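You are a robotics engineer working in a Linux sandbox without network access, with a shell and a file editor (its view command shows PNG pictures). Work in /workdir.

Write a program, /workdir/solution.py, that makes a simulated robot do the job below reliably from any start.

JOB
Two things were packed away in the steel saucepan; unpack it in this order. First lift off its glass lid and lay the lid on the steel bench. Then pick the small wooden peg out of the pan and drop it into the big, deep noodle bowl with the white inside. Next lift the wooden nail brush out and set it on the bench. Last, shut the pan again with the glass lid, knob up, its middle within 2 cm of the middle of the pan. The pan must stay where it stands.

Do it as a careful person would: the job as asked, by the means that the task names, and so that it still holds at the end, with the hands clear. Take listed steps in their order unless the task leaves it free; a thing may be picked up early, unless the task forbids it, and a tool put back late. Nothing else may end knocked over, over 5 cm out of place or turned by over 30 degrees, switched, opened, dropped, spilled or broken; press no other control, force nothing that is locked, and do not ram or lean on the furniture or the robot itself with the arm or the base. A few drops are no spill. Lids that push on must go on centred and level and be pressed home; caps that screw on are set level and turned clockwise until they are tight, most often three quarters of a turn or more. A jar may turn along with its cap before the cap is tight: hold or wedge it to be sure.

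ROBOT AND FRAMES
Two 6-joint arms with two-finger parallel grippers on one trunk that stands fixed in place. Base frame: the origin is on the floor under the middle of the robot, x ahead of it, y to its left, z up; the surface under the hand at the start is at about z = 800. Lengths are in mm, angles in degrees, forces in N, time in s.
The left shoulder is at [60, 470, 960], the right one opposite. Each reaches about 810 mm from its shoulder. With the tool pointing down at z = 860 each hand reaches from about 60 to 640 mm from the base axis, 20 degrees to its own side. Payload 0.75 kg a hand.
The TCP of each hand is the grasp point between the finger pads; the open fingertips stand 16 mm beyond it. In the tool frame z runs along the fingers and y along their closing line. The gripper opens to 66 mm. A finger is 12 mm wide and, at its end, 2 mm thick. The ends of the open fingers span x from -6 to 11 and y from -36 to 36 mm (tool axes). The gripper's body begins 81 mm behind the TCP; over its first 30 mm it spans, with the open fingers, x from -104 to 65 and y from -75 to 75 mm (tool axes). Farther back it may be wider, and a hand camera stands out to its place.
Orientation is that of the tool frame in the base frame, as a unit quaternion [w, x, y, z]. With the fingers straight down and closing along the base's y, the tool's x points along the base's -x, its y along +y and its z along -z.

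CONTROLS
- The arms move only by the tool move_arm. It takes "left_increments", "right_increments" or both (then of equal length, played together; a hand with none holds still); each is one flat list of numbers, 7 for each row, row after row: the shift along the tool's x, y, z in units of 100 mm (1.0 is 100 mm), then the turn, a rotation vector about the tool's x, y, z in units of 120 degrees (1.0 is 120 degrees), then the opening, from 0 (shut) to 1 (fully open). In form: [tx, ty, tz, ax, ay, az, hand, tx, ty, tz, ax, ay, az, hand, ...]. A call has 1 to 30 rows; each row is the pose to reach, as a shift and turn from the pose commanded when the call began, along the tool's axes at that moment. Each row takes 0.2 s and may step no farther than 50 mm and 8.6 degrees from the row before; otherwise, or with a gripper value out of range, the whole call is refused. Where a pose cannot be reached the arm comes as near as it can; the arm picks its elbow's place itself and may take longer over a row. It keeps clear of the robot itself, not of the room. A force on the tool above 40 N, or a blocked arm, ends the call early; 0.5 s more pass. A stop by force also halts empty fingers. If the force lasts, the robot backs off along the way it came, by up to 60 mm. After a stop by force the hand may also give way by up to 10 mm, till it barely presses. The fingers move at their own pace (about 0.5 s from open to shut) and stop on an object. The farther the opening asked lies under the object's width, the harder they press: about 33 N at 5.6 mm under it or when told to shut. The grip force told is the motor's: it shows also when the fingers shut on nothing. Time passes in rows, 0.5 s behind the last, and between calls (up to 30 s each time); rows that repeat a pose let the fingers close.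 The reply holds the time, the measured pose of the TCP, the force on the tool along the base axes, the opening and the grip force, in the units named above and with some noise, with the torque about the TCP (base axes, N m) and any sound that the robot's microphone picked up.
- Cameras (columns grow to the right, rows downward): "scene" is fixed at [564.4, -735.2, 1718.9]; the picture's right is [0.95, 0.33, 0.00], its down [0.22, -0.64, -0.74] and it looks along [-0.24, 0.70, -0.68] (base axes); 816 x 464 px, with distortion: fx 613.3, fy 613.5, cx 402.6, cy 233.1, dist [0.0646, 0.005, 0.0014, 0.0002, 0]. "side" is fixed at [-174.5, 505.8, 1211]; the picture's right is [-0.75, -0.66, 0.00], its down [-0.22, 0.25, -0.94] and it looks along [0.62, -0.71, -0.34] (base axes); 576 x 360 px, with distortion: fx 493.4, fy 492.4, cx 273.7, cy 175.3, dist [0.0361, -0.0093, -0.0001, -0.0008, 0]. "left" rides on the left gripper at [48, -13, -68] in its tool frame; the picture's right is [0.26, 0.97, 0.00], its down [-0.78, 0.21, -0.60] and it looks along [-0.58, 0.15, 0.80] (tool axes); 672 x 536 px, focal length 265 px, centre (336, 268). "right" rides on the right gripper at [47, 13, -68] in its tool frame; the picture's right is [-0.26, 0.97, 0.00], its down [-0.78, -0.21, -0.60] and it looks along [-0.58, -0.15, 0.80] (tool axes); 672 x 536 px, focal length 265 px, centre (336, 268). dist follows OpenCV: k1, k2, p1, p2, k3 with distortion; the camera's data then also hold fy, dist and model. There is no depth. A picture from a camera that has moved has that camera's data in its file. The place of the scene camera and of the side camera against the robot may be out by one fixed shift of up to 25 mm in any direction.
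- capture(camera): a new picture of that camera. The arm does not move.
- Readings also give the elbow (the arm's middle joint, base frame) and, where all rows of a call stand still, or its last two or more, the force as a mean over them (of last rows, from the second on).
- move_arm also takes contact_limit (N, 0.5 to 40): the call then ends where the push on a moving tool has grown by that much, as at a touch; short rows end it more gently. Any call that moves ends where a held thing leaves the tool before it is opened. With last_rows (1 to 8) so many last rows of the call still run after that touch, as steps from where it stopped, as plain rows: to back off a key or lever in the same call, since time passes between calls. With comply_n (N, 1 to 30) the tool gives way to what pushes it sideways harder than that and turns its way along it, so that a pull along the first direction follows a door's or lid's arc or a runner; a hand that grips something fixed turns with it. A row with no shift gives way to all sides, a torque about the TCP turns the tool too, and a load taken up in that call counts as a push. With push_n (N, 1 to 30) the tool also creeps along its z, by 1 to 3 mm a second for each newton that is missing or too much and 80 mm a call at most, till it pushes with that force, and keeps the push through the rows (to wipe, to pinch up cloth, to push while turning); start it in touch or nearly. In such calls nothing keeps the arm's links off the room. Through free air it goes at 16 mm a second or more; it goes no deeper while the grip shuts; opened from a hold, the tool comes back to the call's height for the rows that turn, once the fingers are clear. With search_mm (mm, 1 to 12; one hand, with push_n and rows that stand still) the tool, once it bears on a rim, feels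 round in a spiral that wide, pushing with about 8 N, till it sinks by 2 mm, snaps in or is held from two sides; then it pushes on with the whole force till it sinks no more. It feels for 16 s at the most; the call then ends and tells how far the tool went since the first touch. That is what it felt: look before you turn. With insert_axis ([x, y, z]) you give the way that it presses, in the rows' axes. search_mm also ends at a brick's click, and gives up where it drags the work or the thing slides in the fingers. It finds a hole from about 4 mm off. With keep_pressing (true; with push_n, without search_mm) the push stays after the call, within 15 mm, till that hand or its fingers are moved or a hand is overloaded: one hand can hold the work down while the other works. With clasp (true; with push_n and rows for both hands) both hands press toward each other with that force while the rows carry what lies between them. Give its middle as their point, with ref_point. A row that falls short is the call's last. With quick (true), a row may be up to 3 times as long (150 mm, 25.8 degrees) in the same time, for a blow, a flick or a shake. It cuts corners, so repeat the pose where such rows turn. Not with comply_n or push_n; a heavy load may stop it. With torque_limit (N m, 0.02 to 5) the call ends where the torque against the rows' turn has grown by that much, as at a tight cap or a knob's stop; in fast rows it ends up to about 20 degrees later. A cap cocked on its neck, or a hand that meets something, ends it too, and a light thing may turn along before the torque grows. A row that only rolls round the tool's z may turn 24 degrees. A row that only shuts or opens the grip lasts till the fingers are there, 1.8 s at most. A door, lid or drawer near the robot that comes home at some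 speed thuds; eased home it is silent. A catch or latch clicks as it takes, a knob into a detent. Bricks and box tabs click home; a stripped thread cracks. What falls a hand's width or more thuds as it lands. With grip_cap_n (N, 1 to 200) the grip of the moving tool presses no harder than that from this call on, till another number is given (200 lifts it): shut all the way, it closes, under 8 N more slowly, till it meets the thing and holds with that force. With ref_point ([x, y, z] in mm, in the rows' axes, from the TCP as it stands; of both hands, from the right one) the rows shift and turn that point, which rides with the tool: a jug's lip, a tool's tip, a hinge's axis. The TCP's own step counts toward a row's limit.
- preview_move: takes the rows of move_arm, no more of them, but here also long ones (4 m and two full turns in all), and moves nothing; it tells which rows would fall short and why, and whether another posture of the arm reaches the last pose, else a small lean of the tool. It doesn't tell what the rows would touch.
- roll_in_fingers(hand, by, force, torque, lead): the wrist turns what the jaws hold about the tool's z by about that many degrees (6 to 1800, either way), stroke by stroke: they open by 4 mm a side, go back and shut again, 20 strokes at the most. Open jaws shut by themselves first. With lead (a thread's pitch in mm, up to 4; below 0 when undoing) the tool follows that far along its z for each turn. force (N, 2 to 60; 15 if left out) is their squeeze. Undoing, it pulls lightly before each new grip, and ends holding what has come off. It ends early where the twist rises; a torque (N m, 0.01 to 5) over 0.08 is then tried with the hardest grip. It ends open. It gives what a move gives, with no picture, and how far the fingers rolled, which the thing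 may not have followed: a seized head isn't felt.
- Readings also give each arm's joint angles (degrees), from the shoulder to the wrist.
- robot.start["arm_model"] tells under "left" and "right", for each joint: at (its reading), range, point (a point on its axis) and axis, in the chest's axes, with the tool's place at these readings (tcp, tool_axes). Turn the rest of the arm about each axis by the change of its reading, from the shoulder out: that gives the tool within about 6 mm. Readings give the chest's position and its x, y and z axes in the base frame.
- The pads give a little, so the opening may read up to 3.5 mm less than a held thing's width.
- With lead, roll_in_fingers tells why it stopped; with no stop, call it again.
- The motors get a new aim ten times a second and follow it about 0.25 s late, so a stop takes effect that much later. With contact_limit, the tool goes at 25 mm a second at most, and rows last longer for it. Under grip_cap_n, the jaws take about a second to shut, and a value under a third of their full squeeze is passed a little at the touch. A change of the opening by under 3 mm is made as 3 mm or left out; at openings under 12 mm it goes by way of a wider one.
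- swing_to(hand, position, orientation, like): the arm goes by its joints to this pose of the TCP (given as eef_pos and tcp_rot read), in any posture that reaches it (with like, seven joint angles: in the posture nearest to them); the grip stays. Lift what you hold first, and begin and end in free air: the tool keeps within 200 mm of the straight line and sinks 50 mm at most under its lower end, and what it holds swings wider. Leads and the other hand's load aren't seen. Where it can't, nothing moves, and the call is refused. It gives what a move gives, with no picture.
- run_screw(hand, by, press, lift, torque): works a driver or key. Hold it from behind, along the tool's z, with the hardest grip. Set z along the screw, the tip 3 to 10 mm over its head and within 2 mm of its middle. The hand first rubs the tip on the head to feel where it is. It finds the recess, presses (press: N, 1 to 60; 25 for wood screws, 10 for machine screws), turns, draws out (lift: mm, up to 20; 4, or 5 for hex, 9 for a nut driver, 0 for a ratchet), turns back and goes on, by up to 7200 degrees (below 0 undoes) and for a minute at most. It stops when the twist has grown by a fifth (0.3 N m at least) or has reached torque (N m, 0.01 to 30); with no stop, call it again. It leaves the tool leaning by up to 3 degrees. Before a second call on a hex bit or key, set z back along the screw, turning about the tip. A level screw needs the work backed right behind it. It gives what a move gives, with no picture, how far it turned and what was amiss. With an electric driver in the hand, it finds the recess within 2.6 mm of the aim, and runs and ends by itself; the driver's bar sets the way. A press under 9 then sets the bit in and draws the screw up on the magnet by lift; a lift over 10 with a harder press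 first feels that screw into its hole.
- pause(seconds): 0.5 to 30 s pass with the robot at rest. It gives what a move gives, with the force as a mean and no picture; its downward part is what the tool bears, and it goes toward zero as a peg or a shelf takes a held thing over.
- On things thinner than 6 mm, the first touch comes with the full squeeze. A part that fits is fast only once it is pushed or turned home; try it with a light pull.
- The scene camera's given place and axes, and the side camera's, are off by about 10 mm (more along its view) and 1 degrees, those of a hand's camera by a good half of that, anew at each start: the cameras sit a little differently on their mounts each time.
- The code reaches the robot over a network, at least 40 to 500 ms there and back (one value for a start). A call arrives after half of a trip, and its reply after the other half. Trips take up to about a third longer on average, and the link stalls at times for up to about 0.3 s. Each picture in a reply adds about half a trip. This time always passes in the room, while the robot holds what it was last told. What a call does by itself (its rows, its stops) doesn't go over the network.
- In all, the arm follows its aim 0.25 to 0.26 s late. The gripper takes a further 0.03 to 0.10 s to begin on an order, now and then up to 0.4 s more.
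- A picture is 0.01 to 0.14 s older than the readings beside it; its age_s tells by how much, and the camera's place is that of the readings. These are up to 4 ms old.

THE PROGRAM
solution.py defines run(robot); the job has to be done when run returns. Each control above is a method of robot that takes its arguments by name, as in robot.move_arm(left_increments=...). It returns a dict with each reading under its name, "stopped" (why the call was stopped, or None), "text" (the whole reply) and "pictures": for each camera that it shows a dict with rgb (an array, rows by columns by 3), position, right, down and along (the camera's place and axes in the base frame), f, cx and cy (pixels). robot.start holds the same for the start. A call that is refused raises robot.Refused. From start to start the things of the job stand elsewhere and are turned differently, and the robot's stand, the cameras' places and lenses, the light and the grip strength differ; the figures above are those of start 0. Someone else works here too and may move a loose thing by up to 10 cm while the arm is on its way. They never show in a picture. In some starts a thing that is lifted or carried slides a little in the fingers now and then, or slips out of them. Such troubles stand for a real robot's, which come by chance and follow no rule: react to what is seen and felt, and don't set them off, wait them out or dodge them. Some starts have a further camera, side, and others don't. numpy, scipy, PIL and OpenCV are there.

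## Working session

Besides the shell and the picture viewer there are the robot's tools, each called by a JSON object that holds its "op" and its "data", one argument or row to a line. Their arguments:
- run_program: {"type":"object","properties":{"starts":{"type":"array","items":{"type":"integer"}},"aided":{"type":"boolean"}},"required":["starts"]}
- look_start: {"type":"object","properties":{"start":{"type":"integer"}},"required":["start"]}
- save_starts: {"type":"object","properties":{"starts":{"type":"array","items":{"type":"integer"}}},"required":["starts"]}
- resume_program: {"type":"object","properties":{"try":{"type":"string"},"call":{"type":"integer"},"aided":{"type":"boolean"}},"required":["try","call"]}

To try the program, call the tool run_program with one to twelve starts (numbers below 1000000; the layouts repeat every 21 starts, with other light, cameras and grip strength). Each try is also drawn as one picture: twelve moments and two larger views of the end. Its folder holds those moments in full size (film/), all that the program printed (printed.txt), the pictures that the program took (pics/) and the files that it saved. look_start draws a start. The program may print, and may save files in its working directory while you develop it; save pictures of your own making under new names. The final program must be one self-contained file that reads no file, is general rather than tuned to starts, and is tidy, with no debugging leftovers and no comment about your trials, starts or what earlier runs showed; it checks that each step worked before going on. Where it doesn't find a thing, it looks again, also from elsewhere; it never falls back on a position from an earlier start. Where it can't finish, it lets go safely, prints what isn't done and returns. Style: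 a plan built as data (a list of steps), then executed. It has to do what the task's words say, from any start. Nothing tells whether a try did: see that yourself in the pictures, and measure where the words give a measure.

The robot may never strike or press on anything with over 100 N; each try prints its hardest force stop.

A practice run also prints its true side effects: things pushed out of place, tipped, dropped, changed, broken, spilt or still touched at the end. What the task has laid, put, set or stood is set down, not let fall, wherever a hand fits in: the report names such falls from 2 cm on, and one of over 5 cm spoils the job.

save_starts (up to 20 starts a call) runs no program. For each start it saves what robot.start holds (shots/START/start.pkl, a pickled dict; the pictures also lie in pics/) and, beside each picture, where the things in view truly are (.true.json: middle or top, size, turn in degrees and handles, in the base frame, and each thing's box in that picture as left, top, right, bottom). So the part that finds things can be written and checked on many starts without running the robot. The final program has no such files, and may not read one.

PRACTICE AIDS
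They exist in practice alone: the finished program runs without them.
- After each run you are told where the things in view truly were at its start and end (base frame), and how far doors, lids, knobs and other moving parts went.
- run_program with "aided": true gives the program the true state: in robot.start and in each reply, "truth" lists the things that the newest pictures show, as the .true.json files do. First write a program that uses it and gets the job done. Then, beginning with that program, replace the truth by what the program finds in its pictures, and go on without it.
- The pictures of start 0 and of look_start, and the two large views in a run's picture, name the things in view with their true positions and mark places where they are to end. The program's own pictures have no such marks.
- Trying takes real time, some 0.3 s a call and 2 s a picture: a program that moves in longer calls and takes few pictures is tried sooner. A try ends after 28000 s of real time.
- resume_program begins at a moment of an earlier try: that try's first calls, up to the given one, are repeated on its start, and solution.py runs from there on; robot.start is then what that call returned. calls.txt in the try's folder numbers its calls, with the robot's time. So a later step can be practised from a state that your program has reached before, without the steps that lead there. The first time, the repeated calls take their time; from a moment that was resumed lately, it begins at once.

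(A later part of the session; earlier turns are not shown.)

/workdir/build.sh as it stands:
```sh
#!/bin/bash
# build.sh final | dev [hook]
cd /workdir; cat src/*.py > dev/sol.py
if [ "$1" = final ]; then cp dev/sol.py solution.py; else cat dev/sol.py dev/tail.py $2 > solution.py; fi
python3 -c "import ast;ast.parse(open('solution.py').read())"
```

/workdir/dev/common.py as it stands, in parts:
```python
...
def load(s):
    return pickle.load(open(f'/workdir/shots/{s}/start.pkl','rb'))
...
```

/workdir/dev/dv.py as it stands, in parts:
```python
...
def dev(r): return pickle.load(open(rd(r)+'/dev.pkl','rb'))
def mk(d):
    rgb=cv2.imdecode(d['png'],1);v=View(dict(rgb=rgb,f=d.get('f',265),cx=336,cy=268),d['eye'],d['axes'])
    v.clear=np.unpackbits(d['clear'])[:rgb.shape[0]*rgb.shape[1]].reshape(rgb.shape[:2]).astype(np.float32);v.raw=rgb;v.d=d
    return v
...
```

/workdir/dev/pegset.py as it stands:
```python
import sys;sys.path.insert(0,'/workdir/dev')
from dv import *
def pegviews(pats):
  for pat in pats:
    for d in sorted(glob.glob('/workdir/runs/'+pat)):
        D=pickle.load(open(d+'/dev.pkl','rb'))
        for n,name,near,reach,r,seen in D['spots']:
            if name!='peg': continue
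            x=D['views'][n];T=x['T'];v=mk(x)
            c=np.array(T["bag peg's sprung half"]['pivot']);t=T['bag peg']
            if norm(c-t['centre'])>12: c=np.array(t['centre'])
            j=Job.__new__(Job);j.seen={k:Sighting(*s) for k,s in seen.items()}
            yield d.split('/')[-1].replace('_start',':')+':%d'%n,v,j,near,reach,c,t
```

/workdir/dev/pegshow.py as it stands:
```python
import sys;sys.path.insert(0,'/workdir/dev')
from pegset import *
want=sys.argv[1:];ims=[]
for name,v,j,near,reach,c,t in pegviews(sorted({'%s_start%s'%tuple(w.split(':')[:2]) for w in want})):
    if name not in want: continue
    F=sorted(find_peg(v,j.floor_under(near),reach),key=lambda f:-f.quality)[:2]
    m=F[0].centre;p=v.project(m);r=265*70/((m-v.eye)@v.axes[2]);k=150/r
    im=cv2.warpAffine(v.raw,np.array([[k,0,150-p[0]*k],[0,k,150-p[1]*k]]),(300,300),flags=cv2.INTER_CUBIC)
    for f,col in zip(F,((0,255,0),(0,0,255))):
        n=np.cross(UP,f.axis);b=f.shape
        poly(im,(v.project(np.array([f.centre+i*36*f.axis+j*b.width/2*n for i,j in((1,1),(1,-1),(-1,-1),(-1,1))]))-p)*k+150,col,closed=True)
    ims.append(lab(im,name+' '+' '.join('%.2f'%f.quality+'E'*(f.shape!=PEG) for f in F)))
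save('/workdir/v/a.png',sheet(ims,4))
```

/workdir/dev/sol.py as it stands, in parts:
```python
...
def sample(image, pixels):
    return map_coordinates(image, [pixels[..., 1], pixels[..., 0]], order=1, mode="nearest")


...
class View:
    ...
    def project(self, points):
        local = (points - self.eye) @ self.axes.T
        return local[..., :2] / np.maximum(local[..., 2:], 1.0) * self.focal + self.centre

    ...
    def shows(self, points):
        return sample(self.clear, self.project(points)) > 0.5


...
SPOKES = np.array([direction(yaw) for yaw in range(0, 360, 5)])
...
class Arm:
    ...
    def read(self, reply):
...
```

{"op": "run_program", "data": {
  "starts": [34,35,36,37],
  "aided": true
}}

```text
start 34: the program ran to its end; ended at 453 s after 263 calls; force stops 0; side effects: none; picture: runs/027_start34/film.png
truly, at the start (base frame, mm): saucepan lid middle [323.0, 200.0, 920.0], turned 0.0 degrees; steel bench top [420.0, 0.0, 800.0], turned -90.0 degrees; bag peg middle [300.0, 204.0, 813.0], turned -90.0 degrees; noodle bowl middle [328.0, -122.0, 842.0], turned 141.0 degrees; nail brush middle [351.0, 200.0, 828.0], turned -90.0 degrees; saucepan middle [409.0, 200.0, 858.0], turned 0.0 degrees; slice of bread middle [379.0, -530.0, 813.0]; bread plate middle [380.0, -530.0, 808.0], turned -90.0 degrees; microwave door middle [628.0, -604.0, 941.0], turned to 0.0 degrees (shut 0.0, open 100.0); kitchen scale tare button middle [630.0, -366.0, 819.0], slid to -0.0 (shut 0.0, open 2.0); kitchen scale middle [575.0, -280.0, 809.0], turned 0.0 degrees; bag peg's sprung half middle [305.0, 196.0, 813.0], turned to -0.0 degrees (shut 0.0, open 15.0); dish cloth middle [392.0, -772.0, 801.0], its own corners [[265.0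, -642.0, 802.0], [261.0, -889.0, 801.0], [510.0, -896.0, 801.0], [515.0, -649.0, 802.0]], 100% lying open; kitchen timer middle [800.0, -500.0, 1087.0], turned -90.0 degrees; dial middle [800.0, -500.0, 1118.0], turned to 0.0 degrees (shut 0.0, open 355.0); small bowl middle [730.0, -360.0, 821.0], turned -65.0 degrees
truly, at the end (base frame, mm): saucepan lid middle [320.0, 194.0, 920.0], turned -26.0 degrees; steel bench top [420.0, 0.0, 800.0], turned -90.0 degrees; bag peg middle [331.0, -126.0, 820.0], turned -164.0 degrees; noodle bowl middle [328.0, -122.0, 842.0], turned 141.0 degrees; nail brush middle [368.0, 435.0, 817.0], turned 0.0 degrees; saucepan middle [406.0, 194.0, 858.0], turned 0.0 degrees; slice of bread middle [379.0, -530.0, 813.0]; bread plate middle [380.0, -530.0, 808.0], turned -90.0 degrees; mug middle [550.0, 325.0, 847.0], turned -70.0 degrees; microwave door middle [628.0, -604.0, 941.0], turned to 0.0 degrees (shut 0.0, open 100.0); bag peg's sprung half middle [324.0, -133.0, 821.0], turned to -0.0 degrees (shut 0.0, open 15.0); dish cloth middle [392.0, -772.0, 801.0], its own corners [[265.0, -642.0, 802.0], [261.0, -889.0, 801.0], [510.0, -896.0, 801.0], [515.0, -649.0, 802.0]], 100% lying open; mug middle [610.0, 440.0, 847.0], turned -120.0 degrees
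truly, parts that move: microwave door turns from 0 (shut) to 100 (open) degrees: 0 at the start, 0 to 0 on the way, 0 at the end; kitchen scale tare button slides from 0 (shut) to 2 (open) mm: -0 at the start, -0 to -0 on the way, -0 at the end; bag peg's sprung half turns from 0 (shut) to 15 (open) degrees: -0 at the start, -0 to -0 on the way, -0 at the end; dial turns from 0 (shut) to 355 (open) degrees: 0 at the start, 0 to 0 on the way, 0 at the end; toaster browning dial turns from 0 (shut) to 250 (open) degrees: 100 at the start, 100 to 100 on the way, 100 at the end; toaster cancel button slides from 0 (shut) to 2 (open) mm: -0 at the start, -0 to -0 on the way, -0 at the end; rice cooker heat dial turns from 210 (shut) to 0 (open) degrees: 210 at the start, 210 to 210 on the way, 210 at the end; kettle switch turns from 0 (shut) to 14 (open) degrees: 0 at the start, 0 to 0 on the way, 0 at the end
The DROP #50 lid [322 199 920] 0.0 3
The DROP #79 lid [350 400 829] -72.0 0
The DROP #108 lid [348 400 829] -72.0 0

start 35: the program ran to its end; ended at 556 s after 310 calls; force stops 0; side effects: none; picture: runs/027_start35/film.png
truly, at the start (base frame, mm): saucepan lid middle [323.0, 200.0, 920.0], turned 0.0 degrees; steel bench top [420.0, 0.0, 800.0], turned -90.0 degrees; bag peg middle [300.0, 204.0, 813.0], turned -90.0 degrees; noodle bowl middle [308.0, -267.0, 842.0], turned 101.0 degrees; nail brush middle [351.0, 200.0, 828.0], turned -90.0 degrees; saucepan middle [409.0, 200.0, 858.0], turned 0.0 degrees; bag peg's sprung half middle [305.0, 196.0, 813.0], turned to -0.0 degrees (shut 0.0, open 15.0); teapot lid middle [570.0, -8.0, 903.0], turned 80.0 degrees; handleless tea cup middle [535.0, 115.0, 839.0], turned -90.0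 degrees; tumbler middle [550.0, 200.0, 846.0], turned -90.0 degrees; teapot middle [570.0, -10.0, 847.0], turned 80.0 degrees; mug middle [550.0, 325.0, 847.0], turned -70.0 degrees; toaster browning dial middle [647.0, 210.0, 838.0], turned to 100.0 degrees (shut 0.0, open 250.0); toaster cancel button middle [650.0, 270.0, 838.0], slid to -0.0 (shut 0.0, open 2.0)
truly, at the end (base frame, mm): saucepan lid middle [322.0, 200.0, 920.0], turned 42.0 degrees; steel bench top [420.0, 0.0, 800.0], turned -90.0 degrees; bag peg middle [307.0, -272.0, 819.0], turned 122.0 degrees; noodle bowl middle [308.0, -267.0, 842.0], turned 101.0 degrees; nail brush middle [352.0, 420.0, 817.0], turned 4.0 degrees; saucepan middle [409.0, 200.0, 858.0], turned 0.0 degrees; slice of bread middle [379.0, -530.0, 813.0]; bread plate middle [380.0, -530.0, 808.0], turned -90.0 degrees; bag peg's sprung half middle [298.0, -268.0, 820.0], turned to -0.0 degrees (shut 0.0, open 15.0); mug middle [550.0, 325.0, 847.0], turned -70.0 degrees; microwave door middle [628.0, -604.0, 941.0], turned to 0.0 degrees (shut 0.0, open 100.0); mug middle [610.0, 440.0, 847.0], turned -120.0 degrees; dish cloth middle [392.0, -772.0, 801.0], its own corners [[265.0, -642.0, 802.0], [260.0, -889.0, 801.0], [510.0, -896.0, 801.0], [515.0, -649.0, 802.0]], 100% lying open
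truly, parts that move: bag peg's sprung half turns from 0 (shut) to 15 (open) degrees: -0 at the start, -0 to -0 on the way, -0 at the end; toaster browning dial turns from 0 (shut) to 250 (open) degrees: 100 at the start, 100 to 100 on the way, 100 at the end; toaster cancel button slides from 0 (shut) to 2 (open) mm: -0 at the start, -0 to -0 on the way, -0 at the end; microwave door turns from 0 (shut) to 100 (open) degrees: 0 at the start, 0 to 0 on the way, 0 at the end; rice cooker heat dial turns from 210 (shut) to 0 (open) degrees: 210 at the start, 210 to 210 on the way, 210 at the end; kitchen scale tare button slides from 0 (shut) to 2 (open) mm: -0 at the start, -0 to -0 on the way, -0 at the end; kettle switch turns from 0 (shut) to 14 (open) degrees: 0 at the start, 0 to 0 on the way, 0 at the end; kettle lid turns from 0 (shut) to 82 (open) degrees: -0 at the start, -0 to -0 on the way, -0 at the end
The DROP #51 lid [322 200 920] 0.0 3
The DROP #79 lid [358 408 829] -2.0 0
The DROP #103 lid [356 410 829] -2.0 0

start 36: the program ran to its end; ended at 543 s after 315 calls; force stops 0; side effects: none; picture: runs/027_start36/film.png
truly, at the start (base frame, mm): saucepan lid middle [323.0, 200.0, 920.0], turned 0.0 degrees; steel bench top [420.0, 0.0, 800.0], turned -90.0 degrees; bag peg middle [300.0, 204.0, 813.0], turned -90.0 degrees; noodle bowl middle [335.0, -250.0, 842.0], turned 21.0 degrees; nail brush middle [351.0, 200.0, 828.0], turned -90.0 degrees; saucepan middle [409.0, 200.0, 858.0], turned 0.0 degrees; bag peg's sprung half middle [305.0, 196.0, 813.0], turned to -0.0 degrees (shut 0.0, open 15.0); tumbler middle [550.0, 200.0, 846.0], turned -90.0 degrees; mug middle [550.0, 325.0, 847.0], turned -70.0 degrees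; handleless tea cup middle [535.0, 115.0, 839.0], turned -90.0 degrees; teapot lid middle [570.0, -8.0, 903.0], turned 80.0 degrees; teapot middle [570.0, -10.0, 847.0], turned 80.0 degrees; toaster browning dial middle [647.0, 210.0, 838.0], turned to 100.0 degrees (shut 0.0, open 250.0); toaster cancel button middle [650.0, 270.0, 838.0], slid to -0.0 (shut 0.0, open 2.0); mug middle [610.0, 440.0, 847.0], turned -120.0 degrees; toaster lever middle [756.0, 240.0, 926.0], slid to -0.0 (shut 0.0, open 76.0)
truly, at the end (base frame, mm): saucepan lid middle [319.0, 191.0, 919.0], turned 41.0 degrees; steel bench top [420.0, 0.0, 800.0], turned -90.0 degrees; bag peg middle [330.0, -249.0, 819.0], turned -56.0 degrees; noodle bowl middle [335.0, -250.0, 842.0], turned 21.0 degrees; nail brush middle [358.0, 441.0, 817.0], turned 1.0 degrees; saucepan middle [407.0, 188.0, 858.0], turned -3.0 degrees; slice of bread middle [379.0, -530.0, 813.0]; bread plate middle [380.0, -530.0, 808.0], turned -90.0 degrees; bag peg's sprung half middle [339.0, -253.0, 818.0], turned to -0.0 degrees (shut 0.0, open 15.0); mug middle [550.0, 325.0, 847.0], turned -70.0 degrees; microwave door middle [628.0, -604.0, 941.0], turned to 0.0 degrees (shut 0.0, open 100.0); mug middle [610.0, 440.0, 847.0], turned -120.0 degrees; dish cloth middle [392.0, -772.0, 801.0], its own corners [[265.0, -642.0, 802.0], [261.0, -889.0, 801.0], [510.0, -896.0, 801.0], [515.0, -649.0, 802.0]], 100% lying open
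truly, parts that move: bag peg's sprung half turns from 0 (shut) to 15 (open) degrees: -0 at the start, -0 to -0 on the way, -0 at the end; toaster browning dial turns from 0 (shut) to 250 (open) degrees: 100 at the start, 100 to 100 on the way, 100 at the end; toaster cancel button slides from 0 (shut) to 2 (open) mm: -0 at the start, -0 to -0 on the way, -0 at the end; toaster lever slides from 0 (shut) to 76 (open) mm: -0 at the start, -0 to -0 on the way, -0 at the end; microwave door turns from 0 (shut) to 100 (open) degrees: 0 at the start, 0 to 0 on the way, 0 at the end; rice cooker heat dial turns from 210 (shut) to 0 (open) degrees: 210 at the start, 210 to 210 on the way, 210 at the end; kitchen scale tare button slides from 0 (shut) to 2 (open) mm: -0 at the start, -0 to -0 on the way, -0 at the end; top bench unit drawer slides from 0 (shut) to 605 (open) mm: 0 at the start, 0 to 0 on the way, 0 at the end
The DROP #50 lid [345 370 829] -3.0 0
The DROP #76 lid [344 371 829] -4.0 0
The DROP #102 lid [339 371 829] -4.0 0

start 37: the program ran to its end; ended at 529 s after 256 calls; force stops 0; side effects: none; picture: runs/027_start37/film.png
truly, at the start (base frame, mm): saucepan lid middle [323.0, 200.0, 920.0], turned 0.0 degrees; steel bench top [420.0, 0.0, 800.0], turned -90.0 degrees; bag peg middle [300.0, 204.0, 813.0], turned -90.0 degrees; noodle bowl middle [366.0, -20.0, 842.0], turned 1.0 degrees; nail brush middle [351.0, 200.0, 828.0], turned -90.0 degrees; saucepan middle [409.0, 200.0, 858.0], turned 0.0 degrees; slice of bread middle [379.0, -530.0, 813.0]; bread plate middle [380.0, -530.0, 808.0], turned -90.0 degrees; mug middle [550.0, 325.0, 847.0], turned -70.0 degrees; microwave door middle [628.0, -604.0, 941.0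], turned to 0.0 degrees (shut 0.0, open 100.0); mug middle [610.0, 440.0, 847.0], turned -120.0 degrees; bag peg's sprung half middle [305.0, 196.0, 813.0], turned to -0.0 degrees (shut 0.0, open 15.0); tumbler middle [550.0, 200.0, 846.0], turned -90.0 degrees; kitchen scale tare button middle [630.0, -366.0, 819.0], slid to -0.0 (shut 0.0, open 2.0); kitchen scale middle [575.0, -280.0, 809.0], turned 0.0 degrees; toaster cancel button middle [650.0, 270.0, 838.0], slid to -0.0 (shut 0.0, open 2.0)
truly, at the end (base frame, mm): saucepan lid middle [322.0, 199.0, 920.0], turned 25.0 degrees; steel bench top [420.0, 0.0, 800.0], turned -90.0 degrees; bag peg middle [371.0, -19.0, 821.0], turned -152.0 degrees; noodle bowl middle [366.0, -20.0, 842.0], turned 1.0 degrees; nail brush middle [349.0, 421.0, 817.0], turned -4.0 degrees; saucepan middle [408.0, 199.0, 858.0], turned 0.0 degrees; slice of bread middle [379.0, -530.0, 813.0]; bread plate middle [380.0, -530.0, 808.0], turned -90.0 degrees; mug middle [550.0, 325.0, 847.0], turned -70.0 degrees; microwave door middle [628.0, -604.0, 941.0], turned to 0.0 degrees (shut 0.0, open 100.0); dish cloth middle [392.0, -772.0, 801.0], its own corners [[265.0, -642.0, 802.0], [261.0, -889.0, 801.0], [510.0, -896.0, 801.0], [515.0, -649.0, 802.0]], 100% lying open; mug middle [610.0, 440.0, 847.0], turned -120.0 degrees
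truly, parts that move: microwave door turns from 0 (shut) to 100 (open) degrees: 0 at the start, 0 to 0 on the way, 0 at the end; bag peg's sprung half turns from 0 (shut) to 15 (open) degrees: -0 at the start, -0 to -0 on the way, -0 at the end; kitchen scale tare button slides from 0 (shut) to 2 (open) mm: -0 at the start, -0 to -0 on the way, -0 at the end; toaster cancel button slides from 0 (shut) to 2 (open) mm: -0 at the start, -0 to -0 on the way, -0 at the end; toaster browning dial turns from 0 (shut) to 250 (open) degrees: 100 at the start, 100 to 100 on the way, 100 at the end; rice cooker heat dial turns from 210 (shut) to 0 (open) degrees: 210 at the start, 210 to 210 on the way, 210 at the end; kettle switch turns from 0 (shut) to 14 (open) degrees: 0 at the start, 0 to 0 on the way, 0 at the end; kettle lid turns from 0 (shut) to 82 (open) degrees: -0 at the start, -0 to -0 on the way, -0 at the end
The DROP #54 lid [348 386 829] -21.0 0
The DROP #78 lid [348 386 829] -20.0 0
The DROP #102 lid [347 386 829] -20.0 0
```

```bash
cd /workdir && cat > /tmp/w.py <<'E'
import sys;sys.path.insert(0,'/workdir/dev')
from dv import *
out=[]
for d in sorted(glob.glob('/workdir/runs/01[4-7]*')+glob.glob('/workdir/runs/02[01678]*')):
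    D=pickle.load(open(d+'/dev.pkl','rb'));L=[]
    for n,name,near,reach,r,seen in D['spots']:
        if name=='bowl' and 'bowl' in seen:
            v=mk(D['views'][n]);ins=np.vstack([seen['bowl'][0]+q*SPOKES for q in(40,55,70,82)]);l=sample(v.light,v.project(ins[v.shows(ins)]))
            L.append('%d/%.1f%s'%(np.exp(np.median(l)),np.exp(np.median(l)-np.median(v.light)),'' if r else 'N'))
    print(d[-11:],*L[:9])
E
python3 /tmp/w.py | sort -k2 | awk 'NR<12||NR>40' | cut -c1-110; ./build.sh dev
```

```text
/014_start9
/015_start9
021_start23 177/2.0 177/2.0 190/2.1 173/2.0 189/2.1 259/2.9 244/3.0 261/1.8N
020_start23 177/2.0 178/2.0 205/2.1 174/2.0 190/2.1
/016_start9 178/2.0 180/1.9 185/1.9 184/1.9 188/1.9 149/2.3 176/2.2
027_start35 190/2.1 207/2.2 203/2.4 199/2.3 197/2.3 202/2.2 181/2.4 178/2.3 143/1.3N
027_start36 192/1.9 185/1.8 187/1.9 185/1.6 183/1.9 193/1.8 187/2.4 177/2.4 164/1.5N
016_start20 199/1.9 202/2.0 196/2.1 187/2.0 191/2.1 256/2.7 260/2.9
016_start18 202/2.0 212/2.1 209/2.1 212/2.1 225/2.1 252/2.8 220/2.1
017_start22 205/2.0 178/2.0 188/2.0 181/2.0 185/2.0 179/2.1 185/2.2
017_start33 206/2.0 193/2.0 206/2.1 219/2.0 207/2.1 252/2.5 237/2.1
```

{"op": "run_program", "data": {
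  "starts": [105,106,111,113,115,119,120,123],
  "aided": true
}}

```text
start 105: the program ran to its end; ended at 326 s after 182 calls; force stops 0; side effects: none; picture: runs/028_start105/film.png
truly, at the start (base frame, mm): saucepan lid middle [323.0, 150.0, 920.0], turned 0.0 degrees; steel bench top [420.0, -50.0, 800.0], turned -90.0 degrees; bag peg middle [300.0, 154.0, 813.0], turned -90.0 degrees; noodle bowl middle [359.0, -77.0, 842.0], turned 8.0 degrees; nail brush middle [351.0, 150.0, 828.0], turned -90.0 degrees; saucepan middle [409.0, 150.0, 858.0], turned 0.0 degrees; bag peg's sprung half middle [305.0, 146.0, 813.0], turned to -0.0 degrees (shut 0.0, open 15.0); teapot lid middle [570.0, -58.0, 903.0], turned 80.0 degrees; handleless tea cup middle [535.0, 65.0, 839.0], turned -90.0 degrees; teapot middle [570.0, -60.0, 847.0], turned 80.0 degrees; tumbler middle [550.0, 150.0, 846.0], turned -90.0 degrees; mug middle [550.0, 275.0, 847.0], turned -70.0 degrees
truly, at the end (base frame, mm): saucepan lid middle [322.0, 149.0, 920.0], turned 0.0 degrees; steel bench top [420.0, -50.0, 800.0], turned -90.0 degrees; bag peg middle [364.0, -78.0, 819.0], turned -147.0 degrees; noodle bowl middle [359.0, -77.0, 842.0], turned 8.0 degrees; nail brush middle [374.0, 646.0, 817.0], turned 50.0 degrees; saucepan middle [409.0, 150.0, 858.0], turned 0.0 degrees; slice of bread middle [379.0, -580.0, 813.0]; bread plate middle [380.0, -580.0, 808.0], turned -90.0 degrees; mug middle [550.0, 275.0, 847.0], turned -70.0 degrees; mug middle [610.0, 390.0, 847.0], turned -120.0 degrees; microwave door middle [628.0, -654.0, 941.0], turned to 0.0 degrees (shut 0.0, open 100.0); kitchen scale middle [575.0, -330.0, 809.0], turned 0.0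 degrees
truly, parts that move: bag peg's sprung half turns from 0 (shut) to 15 (open) degrees: -0 at the start, -0 to -0 on the way, -0 at the end; microwave door turns from 0 (shut) to 100 (open) degrees: 0 at the start, 0 to 0 on the way, 0 at the end; toaster browning dial turns from 0 (shut) to 250 (open) degrees: 100 at the start, 100 to 100 on the way, 100 at the end; toaster cancel button slides from 0 (shut) to 2 (open) mm: -0 at the start, -0 to -0 on the way, -0 at the end; rice cooker heat dial turns from 210 (shut) to 0 (open) degrees: 210 at the start, 210 to 210 on the way, 210 at the end; top bench unit drawer slides from 0 (shut) to 605 (open) mm: 0 at the start, 0 to 0 on the way, 0 at the end; kettle switch turns from 0 (shut) to 14 (open) degrees: 0 at the start, 0 to 0 on the way, 0 at the end; toaster lever slides from 0 (shut) to 76 (open) mm: -0 at the start, -0 to -0 on the way, -0 at the end

start 106: the program ran to its end; ended at 431 s after 237 calls; force stops 0; side effects: none; picture: runs/028_start106/film.png
truly, at the start (base frame, mm): saucepan lid middle [323.0, 150.0, 920.0], turned 0.0 degrees; steel bench top [420.0, -50.0, 800.0], turned -90.0 degrees; bag peg middle [300.0, 154.0, 813.0], turned -90.0 degrees; noodle bowl middle [321.0, -244.0, 842.0], turned -98.0 degrees; nail brush middle [351.0, 150.0, 828.0], turned -90.0 degrees; saucepan middle [409.0, 150.0, 858.0], turned 0.0 degrees; bag peg's sprung half middle [305.0, 146.0, 813.0], turned to -0.0 degrees (shut 0.0, open 15.0); teapot lid middle [570.0, -58.0, 903.0], turned 80.0 degrees; tumbler middle [550.0, 150.0, 846.0], turned -90.0 degrees; mug middle [550.0, 275.0, 847.0], turned -70.0 degrees; handleless tea cup middle [535.0, 65.0, 839.0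], turned -90.0 degrees; teapot middle [570.0, -60.0, 847.0], turned 80.0 degrees; toaster browning dial middle [647.0, 160.0, 838.0], turned to 100.0 degrees (shut 0.0, open 250.0); toaster cancel button middle [650.0, 220.0, 838.0], slid to -0.0 (shut 0.0, open 2.0)
truly, at the end (base frame, mm): saucepan lid middle [322.0, 148.0, 920.0], turned -1.0 degrees; steel bench top [420.0, -50.0, 800.0], turned -90.0 degrees; bag peg middle [326.0, -244.0, 819.0], turned 131.0 degrees; noodle bowl middle [321.0, -244.0, 842.0], turned -98.0 degrees; nail brush middle [372.0, 648.0, 817.0], turned 48.0 degrees; saucepan middle [409.0, 150.0, 858.0], turned 0.0 degrees; slice of bread middle [379.0, -580.0, 813.0]; bread plate middle [380.0, -580.0, 808.0], turned -90.0 degrees; bag peg's sprung half middle [317.0, -241.0, 818.0], turned to -0.0 degrees (shut 0.0, open 15.0); mug middle [550.0, 275.0, 847.0], turned -70.0 degrees; mug middle [610.0, 390.0, 847.0], turned -120.0 degrees
truly, parts that move: bag peg's sprung half turns from 0 (shut) to 15 (open) degrees: -0 at the start, -0 to -0 on the way, -0 at the end; toaster browning dial turns from 0 (shut) to 250 (open) degrees: 100 at the start, 100 to 100 on the way, 100 at the end; toaster cancel button slides from 0 (shut) to 2 (open) mm: -0 at the start, -0 to -0 on the way, -0 at the end; microwave door turns from 0 (shut) to 100 (open) degrees: 0 at the start, 0 to 0 on the way, 0 at the end; rice cooker heat dial turns from 210 (shut) to 0 (open) degrees: 210 at the start, 210 to 210 on the way, 210 at the end; kitchen scale tare button slides from 0 (shut) to 2 (open) mm: -0 at the start, -0 to -0 on the way, -0 at the end; kettle switch turns from 0 (shut) to 14 (open) degrees: 0 at the start, 0 to 0 on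 the way, 0 at the end; toaster lever slides from 0 (shut) to 76 (open) mm: -0 at the start, -0 to -0 on the way, -0 at the end

start 111: the program ran to its end; ended at 452 s after 235 calls; force stops 0; side effects: none; picture: runs/028_start111/film.png
truly, at the start (base frame, mm): saucepan lid middle [373.0, 150.0, 920.0], turned 0.0 degrees; steel bench top [470.0, -50.0, 800.0], turned -90.0 degrees; bag peg middle [350.0, 154.0, 813.0], turned -90.0 degrees; noodle bowl middle [401.0, -217.0, 842.0], turned 104.0 degrees; nail brush middle [401.0, 150.0, 828.0], turned -90.0 degrees; saucepan middle [459.0, 150.0, 858.0], turned 0.0 degrees; bag peg's sprung half middle [355.0, 146.0, 813.0], turned to -0.0 degrees (shut 0.0, open 15.0); teapot lid middle [620.0, -58.0, 903.0], turned 80.0 degrees; handleless tea cup middle [585.0, 65.0, 839.0], turned -90.0 degrees; teapot middle [620.0, -60.0, 847.0], turned 80.0 degrees; mug middle [600.0, 275.0, 847.0], turned -70.0 degrees; tumbler middle [600.0, 150.0, 846.0], turned -90.0 degrees
truly, at the end (base frame, mm): saucepan lid middle [372.0, 150.0, 920.0], turned 2.0 degrees; steel bench top [470.0, -50.0, 800.0], turned -90.0 degrees; bag peg middle [406.0, -216.0, 819.0], turned 132.0 degrees; noodle bowl middle [401.0, -217.0, 842.0], turned 104.0 degrees; nail brush middle [450.0, 635.0, 817.0], turned 46.0 degrees; saucepan middle [459.0, 150.0, 858.0], turned 0.0 degrees; slice of bread middle [429.0, -580.0, 813.0]; bread plate middle [430.0, -580.0, 808.0], turned -90.0 degrees; bag peg's sprung half middle [396.0, -214.0, 819.0], turned to -0.0 degrees (shut 0.0, open 15.0)
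truly, parts that move: bag peg's sprung half turns from 0 (shut) to 15 (open) degrees: -0 at the start, -0 to -0 on the way, -0 at the end; toaster browning dial turns from 0 (shut) to 250 (open) degrees: 100 at the start, 100 to 100 on the way, 100 at the end; toaster cancel button slides from 0 (shut) to 2 (open) mm: -0 at the start, -0 to -0 on the way, -0 at the end; rice cooker heat dial turns from 210 (shut) to 0 (open) degrees: 210 at the start, 210 to 210 on the way, 210 at the end; kitchen scale tare button slides from 0 (shut) to 2 (open) mm: -0 at the start, -0 to -0 on the way, -0 at the end; top bench unit drawer slides from 0 (shut) to 605 (open) mm: 0 at the start, 0 to 0 on the way, 0 at the end; second bench unit drawer slides from 0 (shut) to 605 (open) mm: 0 at the start, 0 to 0 on the way, 0 at the end; kettle switch turns from 0 (shut) to 14 (open) degrees: 0 at the start, 0 to 0 on the way, 0 at the end

start 113: the program ran to its end; ended at 533 s after 256 calls; force stops 0; side effects: none; picture: runs/028_start113/film.png
truly, at the start (base frame, mm): saucepan lid middle [423.0, 150.0, 920.0], turned 0.0 degrees; steel bench top [520.0, -50.0, 800.0], turned -90.0 degrees; bag peg middle [400.0, 154.0, 813.0], turned -90.0 degrees; noodle bowl middle [423.0, -330.0, 842.0], turned -104.0 degrees; nail brush middle [451.0, 150.0, 828.0], turned -90.0 degrees; saucepan middle [509.0, 150.0, 858.0], turned 0.0 degrees; bag peg's sprung half middle [405.0, 146.0, 813.0], turned to -0.0 degrees (shut 0.0, open 15.0); teapot lid middle [670.0, -58.0, 903.0], turned 80.0 degrees; handleless tea cup middle [635.0, 65.0, 839.0], turned -90.0 degrees
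truly, at the end (base frame, mm): saucepan lid middle [422.0, 151.0, 920.0], turned 1.0 degrees; steel bench top [520.0, -50.0, 800.0], turned -90.0 degrees; bag peg middle [424.0, -335.0, 821.0], turned 116.0 degrees; noodle bowl middle [423.0, -330.0, 842.0], turned -104.0 degrees; nail brush middle [478.0, 639.0, 817.0], turned 0.0 degrees; saucepan middle [509.0, 150.0, 858.0], turned 0.0 degrees; bag peg's sprung half middle [416.0, -330.0, 821.0], turned to -0.0 degrees (shut 0.0, open 15.0); slice of bread middle [479.0, -581.0, 813.0]; bread plate middle [480.0, -580.0, 808.0], turned -90.0 degrees
truly, parts that move: bag peg's sprung half turns from 0 (shut) to 15 (open) degrees: -0 at the start, -0 to -0 on the way, -0 at the end; toaster browning dial turns from 0 (shut) to 250 (open) degrees: 100 at the start, 100 to 100 on the way, 100 at the end; toaster cancel button slides from 0 (shut) to 2 (open) mm: -0 at the start, -0 to -0 on the way, -0 at the end; kitchen scale tare button slides from 0 (shut) to 2 (open) mm: -0 at the start, -0 to -0 on the way, -0 at the end; rice cooker heat dial turns from 210 (shut) to 0 (open) degrees: 210 at the start, 210 to 210 on the way, 210 at the end; microwave door turns from 0 (shut) to 100 (open) degrees: 0 at the start, 0 to 0 on the way, 0 at the end; top bench unit drawer slides from 0 (shut) to 605 (open) mm: 0 at the start, 0 to 0 on the way, 0 at the end; second bench unit drawer slides from 0 (shut) to 605 (open) mm: 0 at the start, 0 to 0 on the way, 0 at the end

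start 115: the program ran to its end; ended at 422 s after 243 calls; force stops 0; side effects: none; picture: runs/028_start115/film.png
truly, at the start (base frame, mm): saucepan lid middle [323.0, 150.0, 920.0], turned 0.0 degrees; steel bench top [420.0, -50.0, 800.0], turned -90.0 degrees; bag peg middle [300.0, 154.0, 813.0], turned -90.0 degrees; noodle bowl middle [313.0, -244.0, 842.0], turned -10.0 degrees; nail brush middle [351.0, 150.0, 828.0], turned -90.0 degrees; saucepan middle [409.0, 150.0, 858.0], turned 0.0 degrees; bag peg's sprung half middle [305.0, 146.0, 813.0], turned to -0.0 degrees (shut 0.0, open 15.0); teapot lid middle [570.0, -58.0, 903.0], turned 80.0 degrees; handleless tea cup middle [535.0, 65.0, 839.0], turned -90.0 degrees; teapot middle [570.0, -60.0, 847.0], turned 80.0 degrees; tumbler middle [550.0, 150.0, 846.0], turned -90.0 degrees; mug middle [550.0, 275.0, 847.0], turned -70.0 degrees; toaster browning dial middle [647.0, 160.0, 838.0], turned to 100.0 degrees (shut 0.0, open 250.0); toaster cancel button middle [650.0, 220.0, 838.0], slid to -0.0 (shut 0.0, open 2.0)
truly, at the end (base frame, mm): saucepan lid middle [323.0, 149.0, 920.0], turned -1.0 degrees; steel bench top [420.0, -50.0, 800.0], turned -90.0 degrees; bag peg middle [318.0, -244.0, 819.0], turned 131.0 degrees; noodle bowl middle [313.0, -244.0, 842.0], turned -10.0 degrees; nail brush middle [396.0, 657.0, 817.0], turned 52.0 degrees; saucepan middle [409.0, 150.0, 858.0], turned 0.0 degrees; slice of bread middle [379.0, -580.0, 813.0]; bread plate middle [380.0, -580.0, 808.0], turned -90.0 degrees; bag peg's sprung half middle [309.0, -242.0, 818.0], turned to -0.0 degrees (shut 0.0, open 15.0); mug middle [550.0, 275.0, 847.0], turned -70.0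 degrees; mug middle [610.0, 390.0, 847.0], turned -120.0 degrees; microwave door middle [628.0, -654.0, 941.0], turned to 0.0 degrees (shut 0.0, open 100.0)
truly, parts that move: bag peg's sprung half turns from 0 (shut) to 15 (open) degrees: -0 at the start, -0 to -0 on the way, -0 at the end; toaster browning dial turns from 0 (shut) to 250 (open) degrees: 100 at the start, 100 to 100 on the way, 100 at the end; toaster cancel button slides from 0 (shut) to 2 (open) mm: -0 at the start, -0 to -0 on the way, -0 at the end; microwave door turns from 0 (shut) to 100 (open) degrees: 0 at the start, 0 to 0 on the way, 0 at the end; rice cooker heat dial turns from 210 (shut) to 0 (open) degrees: 210 at the start, 210 to 210 on the way, 210 at the end; kitchen scale tare button slides from 0 (shut) to 2 (open) mm: -0 at the start, -0 to -0 on the way, -0 at the end; kettle switch turns from 0 (shut) to 14 (open) degrees: 0 at the start, 0 to 0 on the way, 0 at the end; soap dispenser pump slides from 0 (shut) to 13 (open) mm: -0 at the start, -0 to -0 on the way, -0 at the end

start 119: the program ran to its end; ended at 516 s after 249 calls; force stops 0; side effects: none; picture: runs/028_start119/film.png
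truly, at the start (base frame, mm): saucepan lid middle [323.0, 200.0, 920.0], turned 0.0 degrees; steel bench top [420.0, 0.0, 800.0], turned -90.0 degrees; bag peg middle [300.0, 204.0, 813.0], turned -90.0 degrees; noodle bowl middle [308.0, -267.0, 842.0], turned 101.0 degrees; nail brush middle [351.0, 200.0, 828.0], turned -90.0 degrees; saucepan middle [409.0, 200.0, 858.0], turned 0.0 degrees; teapot lid middle [570.0, -8.0, 903.0], turned 80.0 degrees; bag peg's sprung half middle [305.0, 196.0, 813.0], turned to -0.0 degrees (shut 0.0, open 15.0); teapot middle [570.0, -10.0, 847.0], turned 80.0 degrees; handleless tea cup middle [535.0, 115.0, 839.0], turned -90.0 degrees; mug middle [550.0, 325.0, 847.0], turned -70.0 degrees; tumbler middle [550.0, 200.0, 846.0], turned -90.0 degrees
truly, at the end (base frame, mm): saucepan lid middle [322.0, 201.0, 920.0], turned 1.0 degrees; steel bench top [420.0, 0.0, 800.0], turned -90.0 degrees; bag peg middle [307.0, -272.0, 819.0], turned 121.0 degrees; noodle bowl middle [308.0, -267.0, 842.0], turned 101.0 degrees; nail brush middle [373.0, 684.0, 817.0], turned 48.0 degrees; saucepan middle [409.0, 200.0, 858.0], turned 0.0 degrees; slice of bread middle [379.0, -530.0, 813.0]; bread plate middle [380.0, -530.0, 808.0], turned -90.0 degrees; bag peg's sprung half middle [298.0, -268.0, 820.0], turned to -0.0 degrees (shut 0.0, open 15.0); mug middle [550.0, 325.0, 847.0], turned -70.0 degrees; microwave door middle [628.0, -604.0, 941.0], turned to 0.0 degrees (shut 0.0, open 100.0); mug middle [610.0, 440.0, 847.0], turned -120.0 degrees; dish cloth middle [392.0, -772.0, 801.0], its own corners [[265.0, -642.0, 802.0], [260.0, -889.0, 801.0], [510.0, -896.0, 801.0], [515.0, -649.0, 802.0]], 100% lying open
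truly, parts that move: bag peg's sprung half turns from 0 (shut) to 15 (open) degrees: -0 at the start, -0 to -0 on the way, -0 at the end; microwave door turns from 0 (shut) to 100 (open) degrees: 0 at the start, 0 to 0 on the way, 0 at the end; toaster browning dial turns from 0 (shut) to 250 (open) degrees: 100 at the start, 100 to 100 on the way, 100 at the end; toaster cancel button slides from 0 (shut) to 2 (open) mm: -0 at the start, -0 to -0 on the way, -0 at the end; rice cooker heat dial turns from 210 (shut) to 0 (open) degrees: 210 at the start, 210 to 210 on the way, 210 at the end; kitchen scale tare button slides from 0 (shut) to 2 (open) mm: -0 at the start, -0 to -0 on the way, -0 at the end; kettle switch turns from 0 (shut) to 14 (open) degrees: 0 at the start, 0 to 0 on the way, 0 at the end
Trying again: the peg is no longer where it was

start 120: the program ran to its end; ended at 491 s after 240 calls; force stops 0; side effects: none; picture: runs/028_start120/film.png
truly, at the start (base frame, mm): saucepan lid middle [323.0, 200.0, 920.0], turned 0.0 degrees; steel bench top [420.0, 0.0, 800.0], turned -90.0 degrees; bag peg middle [300.0, 204.0, 813.0], turned -90.0 degrees; noodle bowl middle [335.0, -250.0, 842.0], turned 21.0 degrees; nail brush middle [351.0, 200.0, 828.0], turned -90.0 degrees; saucepan middle [409.0, 200.0, 858.0], turned 0.0 degrees; bag peg's sprung half middle [305.0, 196.0, 813.0], turned to -0.0 degrees (shut 0.0, open 15.0); tumbler middle [550.0, 200.0, 846.0], turned -90.0 degrees; handleless tea cup middle [535.0, 115.0, 839.0], turned -90.0 degrees; mug middle [550.0, 325.0, 847.0], turned -70.0 degrees; teapot lid middle [570.0, -8.0, 903.0], turned 80.0 degrees; teapot middle [570.0, -10.0, 847.0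], turned 80.0 degrees; toaster browning dial middle [647.0, 210.0, 838.0], turned to 100.0 degrees (shut 0.0, open 250.0); toaster cancel button middle [650.0, 270.0, 838.0], slid to -0.0 (shut 0.0, open 2.0); mug middle [610.0, 440.0, 847.0], turned -120.0 degrees; toaster lever middle [756.0, 240.0, 926.0], slid to -0.0 (shut 0.0, open 76.0)
truly, at the end (base frame, mm): saucepan lid middle [323.0, 199.0, 920.0], turned 0.0 degrees; steel bench top [420.0, 0.0, 800.0], turned -90.0 degrees; bag peg middle [336.0, -252.0, 821.0], turned 129.0 degrees; noodle bowl middle [335.0, -250.0, 842.0], turned 21.0 degrees; nail brush middle [372.0, 696.0, 817.0], turned 46.0 degrees; saucepan middle [409.0, 200.0, 858.0], turned 0.0 degrees; slice of bread middle [379.0, -530.0, 813.0]; bread plate middle [380.0, -530.0, 808.0], turned -90.0 degrees; bag peg's sprung half middle [327.0, -249.0, 821.0], turned to -0.0 degrees (shut 0.0, open 15.0); mug middle [550.0, 325.0, 847.0], turned -70.0 degrees; microwave door middle [628.0, -604.0, 941.0], turned to 0.0 degrees (shut 0.0, open 100.0); dish cloth middle [392.0, -772.0, 801.0], its own corners [[265.0, -642.0, 802.0], [260.0, -889.0, 801.0], [510.0, -896.0, 801.0], [515.0, -649.0, 802.0]], 100% lying open; mug middle [610.0, 440.0, 847.0], turned -120.0 degrees
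truly, parts that move: bag peg's sprung half turns from 0 (shut) to 15 (open) degrees: -0 at the start, -0 to -0 on the way, -0 at the end; toaster browning dial turns from 0 (shut) to 250 (open) degrees: 100 at the start, 100 to 100 on the way, 100 at the end; toaster cancel button slides from 0 (shut) to 2 (open) mm: -0 at the start, -0 to -0 on the way, -0 at the end; toaster lever slides from 0 (shut) to 76 (open) mm: -0 at the start, -0 to -0 on the way, -0 at the end; microwave door turns from 0 (shut) to 100 (open) degrees: 0 at the start, 0 to 0 on the way, 0 at the end; rice cooker heat dial turns from 210 (shut) to 0 (open) degrees: 210 at the start, 210 to 210 on the way, 210 at the end; kitchen scale tare button slides from 0 (shut) to 2 (open) mm: -0 at the start, -0 to -0 on the way, -0 at the end; top bench unit drawer slides from 0 (shut) to 605 (open) mm: 0 at the start, 0 to 0 on the way, 0 at the end

start 123: the program ran to its end; ended at 323 s after 188 calls; force stops 0; side effects: none; picture: runs/028_start123/film.png
truly, at the start (base frame, mm): saucepan lid middle [323.0, 100.0, 920.0], turned 0.0 degrees; steel bench top [420.0, -100.0, 800.0], turned -90.0 degrees; bag peg middle [300.0, 104.0, 813.0], turned -90.0 degrees; noodle bowl middle [325.0, -195.0, 842.0], turned 58.0 degrees; nail brush middle [351.0, 100.0, 828.0], turned -90.0 degrees; saucepan middle [409.0, 100.0, 858.0], turned 0.0 degrees; bag peg's sprung half middle [305.0, 96.0, 813.0], turned to -0.0 degrees (shut 0.0, open 15.0); mug middle [550.0, 225.0, 847.0], turned -70.0 degrees; tumbler middle [550.0, 100.0, 846.0], turned -90.0 degrees; teapot lid middle [570.0, -108.0, 903.0], turned 80.0 degrees; handleless tea cup middle [535.0, 15.0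, 839.0], turned -90.0 degrees; teapot middle [570.0, -110.0, 847.0], turned 80.0 degrees; toaster cancel button middle [650.0, 170.0, 838.0], slid to -0.0 (shut 0.0, open 2.0); toaster browning dial middle [647.0, 110.0, 838.0], turned to 100.0 degrees (shut 0.0, open 250.0); mug middle [610.0, 340.0, 847.0], turned -120.0 degrees
truly, at the end (base frame, mm): saucepan lid middle [322.0, 99.0, 920.0], turned 5.0 degrees; steel bench top [420.0, -100.0, 800.0], turned -90.0 degrees; bag peg middle [321.0, -189.0, 821.0], turned -172.0 degrees; noodle bowl middle [325.0, -195.0, 842.0], turned 58.0 degrees; nail brush middle [378.0, 579.0, 817.0], turned -3.0 degrees; saucepan middle [409.0, 100.0, 858.0], turned 0.0 degrees; slice of bread middle [379.0, -630.0, 813.0]; bread plate middle [380.0, -630.0, 808.0], turned -90.0 degrees; bag peg's sprung half middle [313.0, -195.0, 821.0], turned to -0.0 degrees (shut 0.0, open 15.0); kitchen scale middle [575.0, -380.0, 809.0], turned 0.0 degrees
truly, parts that move: bag peg's sprung half turns from 0 (shut) to 15 (open) degrees: -0 at the start, -0 to -0 on the way, -0 at the end; toaster cancel button slides from 0 (shut) to 2 (open) mm: -0 at the start, -0 to -0 on the way, -0 at the end; toaster browning dial turns from 0 (shut) to 250 (open) degrees: 100 at the start, 100 to 100 on the way, 100 at the end; rice cooker heat dial turns from 210 (shut) to 0 (open) degrees: 210 at the start, 210 to 210 on the way, 210 at the end; kitchen scale tare button slides from 0 (shut) to 2 (open) mm: -0 at the start, -0 to -0 on the way, -0 at the end; kettle switch turns from 0 (shut) to 14 (open) degrees: 0 at the start, 0 to 0 on the way, 0 at the end
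```

```bash
cd /workdir && cat > dev/marg.py <<'E'
import sys,glob,re,collections
for pat in sys.argv[1:]:
  for d in sorted(glob.glob('/workdir/runs/'+pat)):
    s=open(d+'/trace.txt').read();Q=collections.defaultdict(list)
    for n,q in re.findall(r'spot (\w+) .*?(q[\d.]+|NONE)',s): Q[n].append(q)
    fits=re.findall(r'fit \d.* q([\d.]+)',s)
    print(d.split('start')[-1],*['%s %s%s'%(n,min(q for q in v if q!='NONE')[2:],'N'*v.count('NONE')) for n,v in Q.items()],'fit',min(fits),'mount',re.findall(r'\), ([\d.]+)\)',s[s.rfind('mounts'):]),'notouch',s.count('touch False'))
E
python3 dev/marg.py '02[678]*'; python3 dev/ev.py '028*' | grep -v "gap 30\.\|gap 29\." | cut -c1-140;  grep -B7 -A3 "^Trying" runs/028_start119/trace.txt | grep -v "mv " | cut -c1-140
```

```text
25 lid .89 bowl .90N brush .70NN peg .75 pan .96 fit 0.93 mount [] notouch 9
28 lid .87 bowl .95N brush .70 peg .71 pan .97 fit 0.97 mount [] notouch 9
32 lid .86 bowl .79N brush .68 peg .76 pan .89 fit 0.94 mount [] notouch 9
34 lid .74 bowl .80N brush .70 peg .72 pan .98 fit 0.72 mount [] notouch 6
35 lid .72 bowl .92N brush .67 peg .66 pan .96 fit 0.71 mount [] notouch 6
36 lid .82 bowl .90N brush .73 peg .57 pan .95 fit 0.72 mount [] notouch 6
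37 lid .62 bowl .88N brush .66 peg .78 pan .95 fit 0.65 mount [] notouch 6
105 lid .86 bowl .92N brush .72 peg .73 pan .96 fit 0.64 mount [] notouch 3
106 lid .87 bowl .93N brush .69 peg .71 pan .98 fit 0.68 mount [] notouch 3
111 lid .87 bowl .97N brush .63 peg .74 pan .95 fit 0.65 mount [] notouch 3
113 lid .84 bowl .94N brush .66 peg .54 pan .90 fit 0.49 mount [] notouch 3
115 lid .79 bowl .92N brush .73 peg .70 pan .95 fit 0.61 mount [] notouch 3
119 lid .84 bowl .96N brush .64 peg .60N pan .88 fit 0.62 mount [] notouch 3
120 lid .85 bowl .91N brush .67 peg .64 pan .91 fit 0.63 mount [] notouch 3
123 lid .76 bowl .76N brush .69 peg .70 pan .94 fit 0.61 mount [] notouch 3
== 028_start105
== 028_start106
== 028_start111
== 028_start113
== 028_start115
== 028_start119
 #213 449s lid [-37  71  -1] -> [335 528 829] yaw 1.0 tilt 0 | l z947 [372 459 895] yaw 1 lean 1 gap 66.1 
== 028_start120
== 028_start123
 #68 120s lid [0 7 0] -> [368 374 829] yaw 4.0 tilt 0 | l z850 [370 361 850] yaw -0 lean 4 gap 65.5 
  256s v24 spot peg eye [ 268.  -43. 1018.] [322.7  34.8 810. ] [-0.34 -0.94 -0.  ] q0.66 err [3.7 4.8 0. ]
  262s v25 spot peg eye [283. -29. 920.] NONE true [319.  30. 810.]
Trying again: the peg is no longer where it was
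```

```bash
cd /workdir && python3 dev/marg.py '01[67]*' | awk '{print $1,$2,$3,$12,$13}' | paste -sd' '; grep -h "^mounts" runs/02[78]*/trace.txt | sed 's/array//g' | cut -c1-100; grep "spot peg.*q0.[56][0-5]\|spot peg.*q0.5\|spot lid.*q0.[67][0-5]\|fit.*q0.[45]" runs/02[78]*/trace.txt | sed 's/runs.//;s/.trace.txt//' | cut -c1-150
```

```text
11 lid .85 fit 0.45 15 lid .90 fit 0.62 16 lid .80 fit 0.64 17 lid .90 fit 0.61 18 lid .86 fit 0.63 19 lid .84 fit 0.62 20 lid .83 fit 0.67 9 lid .75 fit 0.65 18 lid .84 fit 0.63 19 lid .83 fit 0.64 22 lid .88 fit 0.62 27 lid .83 fit 0.61 29 lid .80 fit 0.60 30 lid .79 fit 0.64 33 lid .90N fit 0.60
027_start34:  381s v42 spot lid eye [ 327.  635. 1091.] [380.1 645.9 847.8] [ 0.05 -0.    1.  ] q0.74 err [ 2.1 -1.1 -5.2]
027_start35:  481s v47 spot lid eye [ 340.  615. 1096.] [391.8 622.8 850.4] [ 0.01 -0.02  1.  ] q0.72 err [ 0.8 -0.2 -2.6]
027_start36:  280s v35 spot peg eye [ 355.  205. 1030.] [288.6 195.  817. ] [ 1.   -0.06 -0.  ] q0.57 err [-11.4  -2.   -1. ]
027_start36:  353s v40 spot peg eye [277. -29. 909.] [312.   16.4 810. ] [0.48 0.88 0.  ] q0.61 err [-2.  -2.6  0. ]
027_start37:  469s v45 spot lid eye [346. 655. 970.] [389.8 669.4 851. ] [0.04 0.02 1.  ] q0.62 err [ 1.8 -0.6 -2. ]
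028_start113:  275s v25 spot peg eye [ 400. -102.  914.] [412.1 -40.4 810. ] [ 0.28 -0.96 -0.  ] q0.54 err [ 1.1 -5.4  0. ]
028_start113:  282s v27 spot peg eye [ 403. -105.  911.] [411.8 -39.1 810. ] [ 0.28 -0.96 -0.  ] q0.58 err [ 0.8 -4.1  0. ]
028_start113:    v44 fit 2 [429.2 148.8 808.5] [-0.07  0.01  1.  ] q0.49
028_start119:  276s v26 spot peg eye [ 266.   24. 1059.] [324.   34.3 810. ] [-0.48 -0.88 -0.  ] q0.60 err [5.  4.3 0. ]
028_start119:  289s v27 spot peg eye [ 268.  -42. 1016.] [322.7  34.7 810. ] [-0.34 -0.94 -0.  ] q0.63 err [3.7 4.7 0. ]
028_start120:  261s v24 spot peg eye [ 290.  -46. 1005.] [345.1  20.8 810. ] [-0.49 -0.87 -0.  ] q0.64 err [2.1 3.8 0. ]
```

```bash
cd /workdir && python3 dev/pegshow.py 028:119:24 028:119:25 028:119:26 028:113:25 028:113:27 027:36:35 027:36:40 028:120:24; tail -3 runs/028_start119/trace.txt | cut -c1-200
```

```text
Done: shut the pan with the lid
      mv l 516s [ 250.  470. 1090.] miss [-1.8  0.2 -0.9] yaw 0 lean 1 F [10.1 -1.6  6.9] gap 65.8
Done: take the hands clear
```

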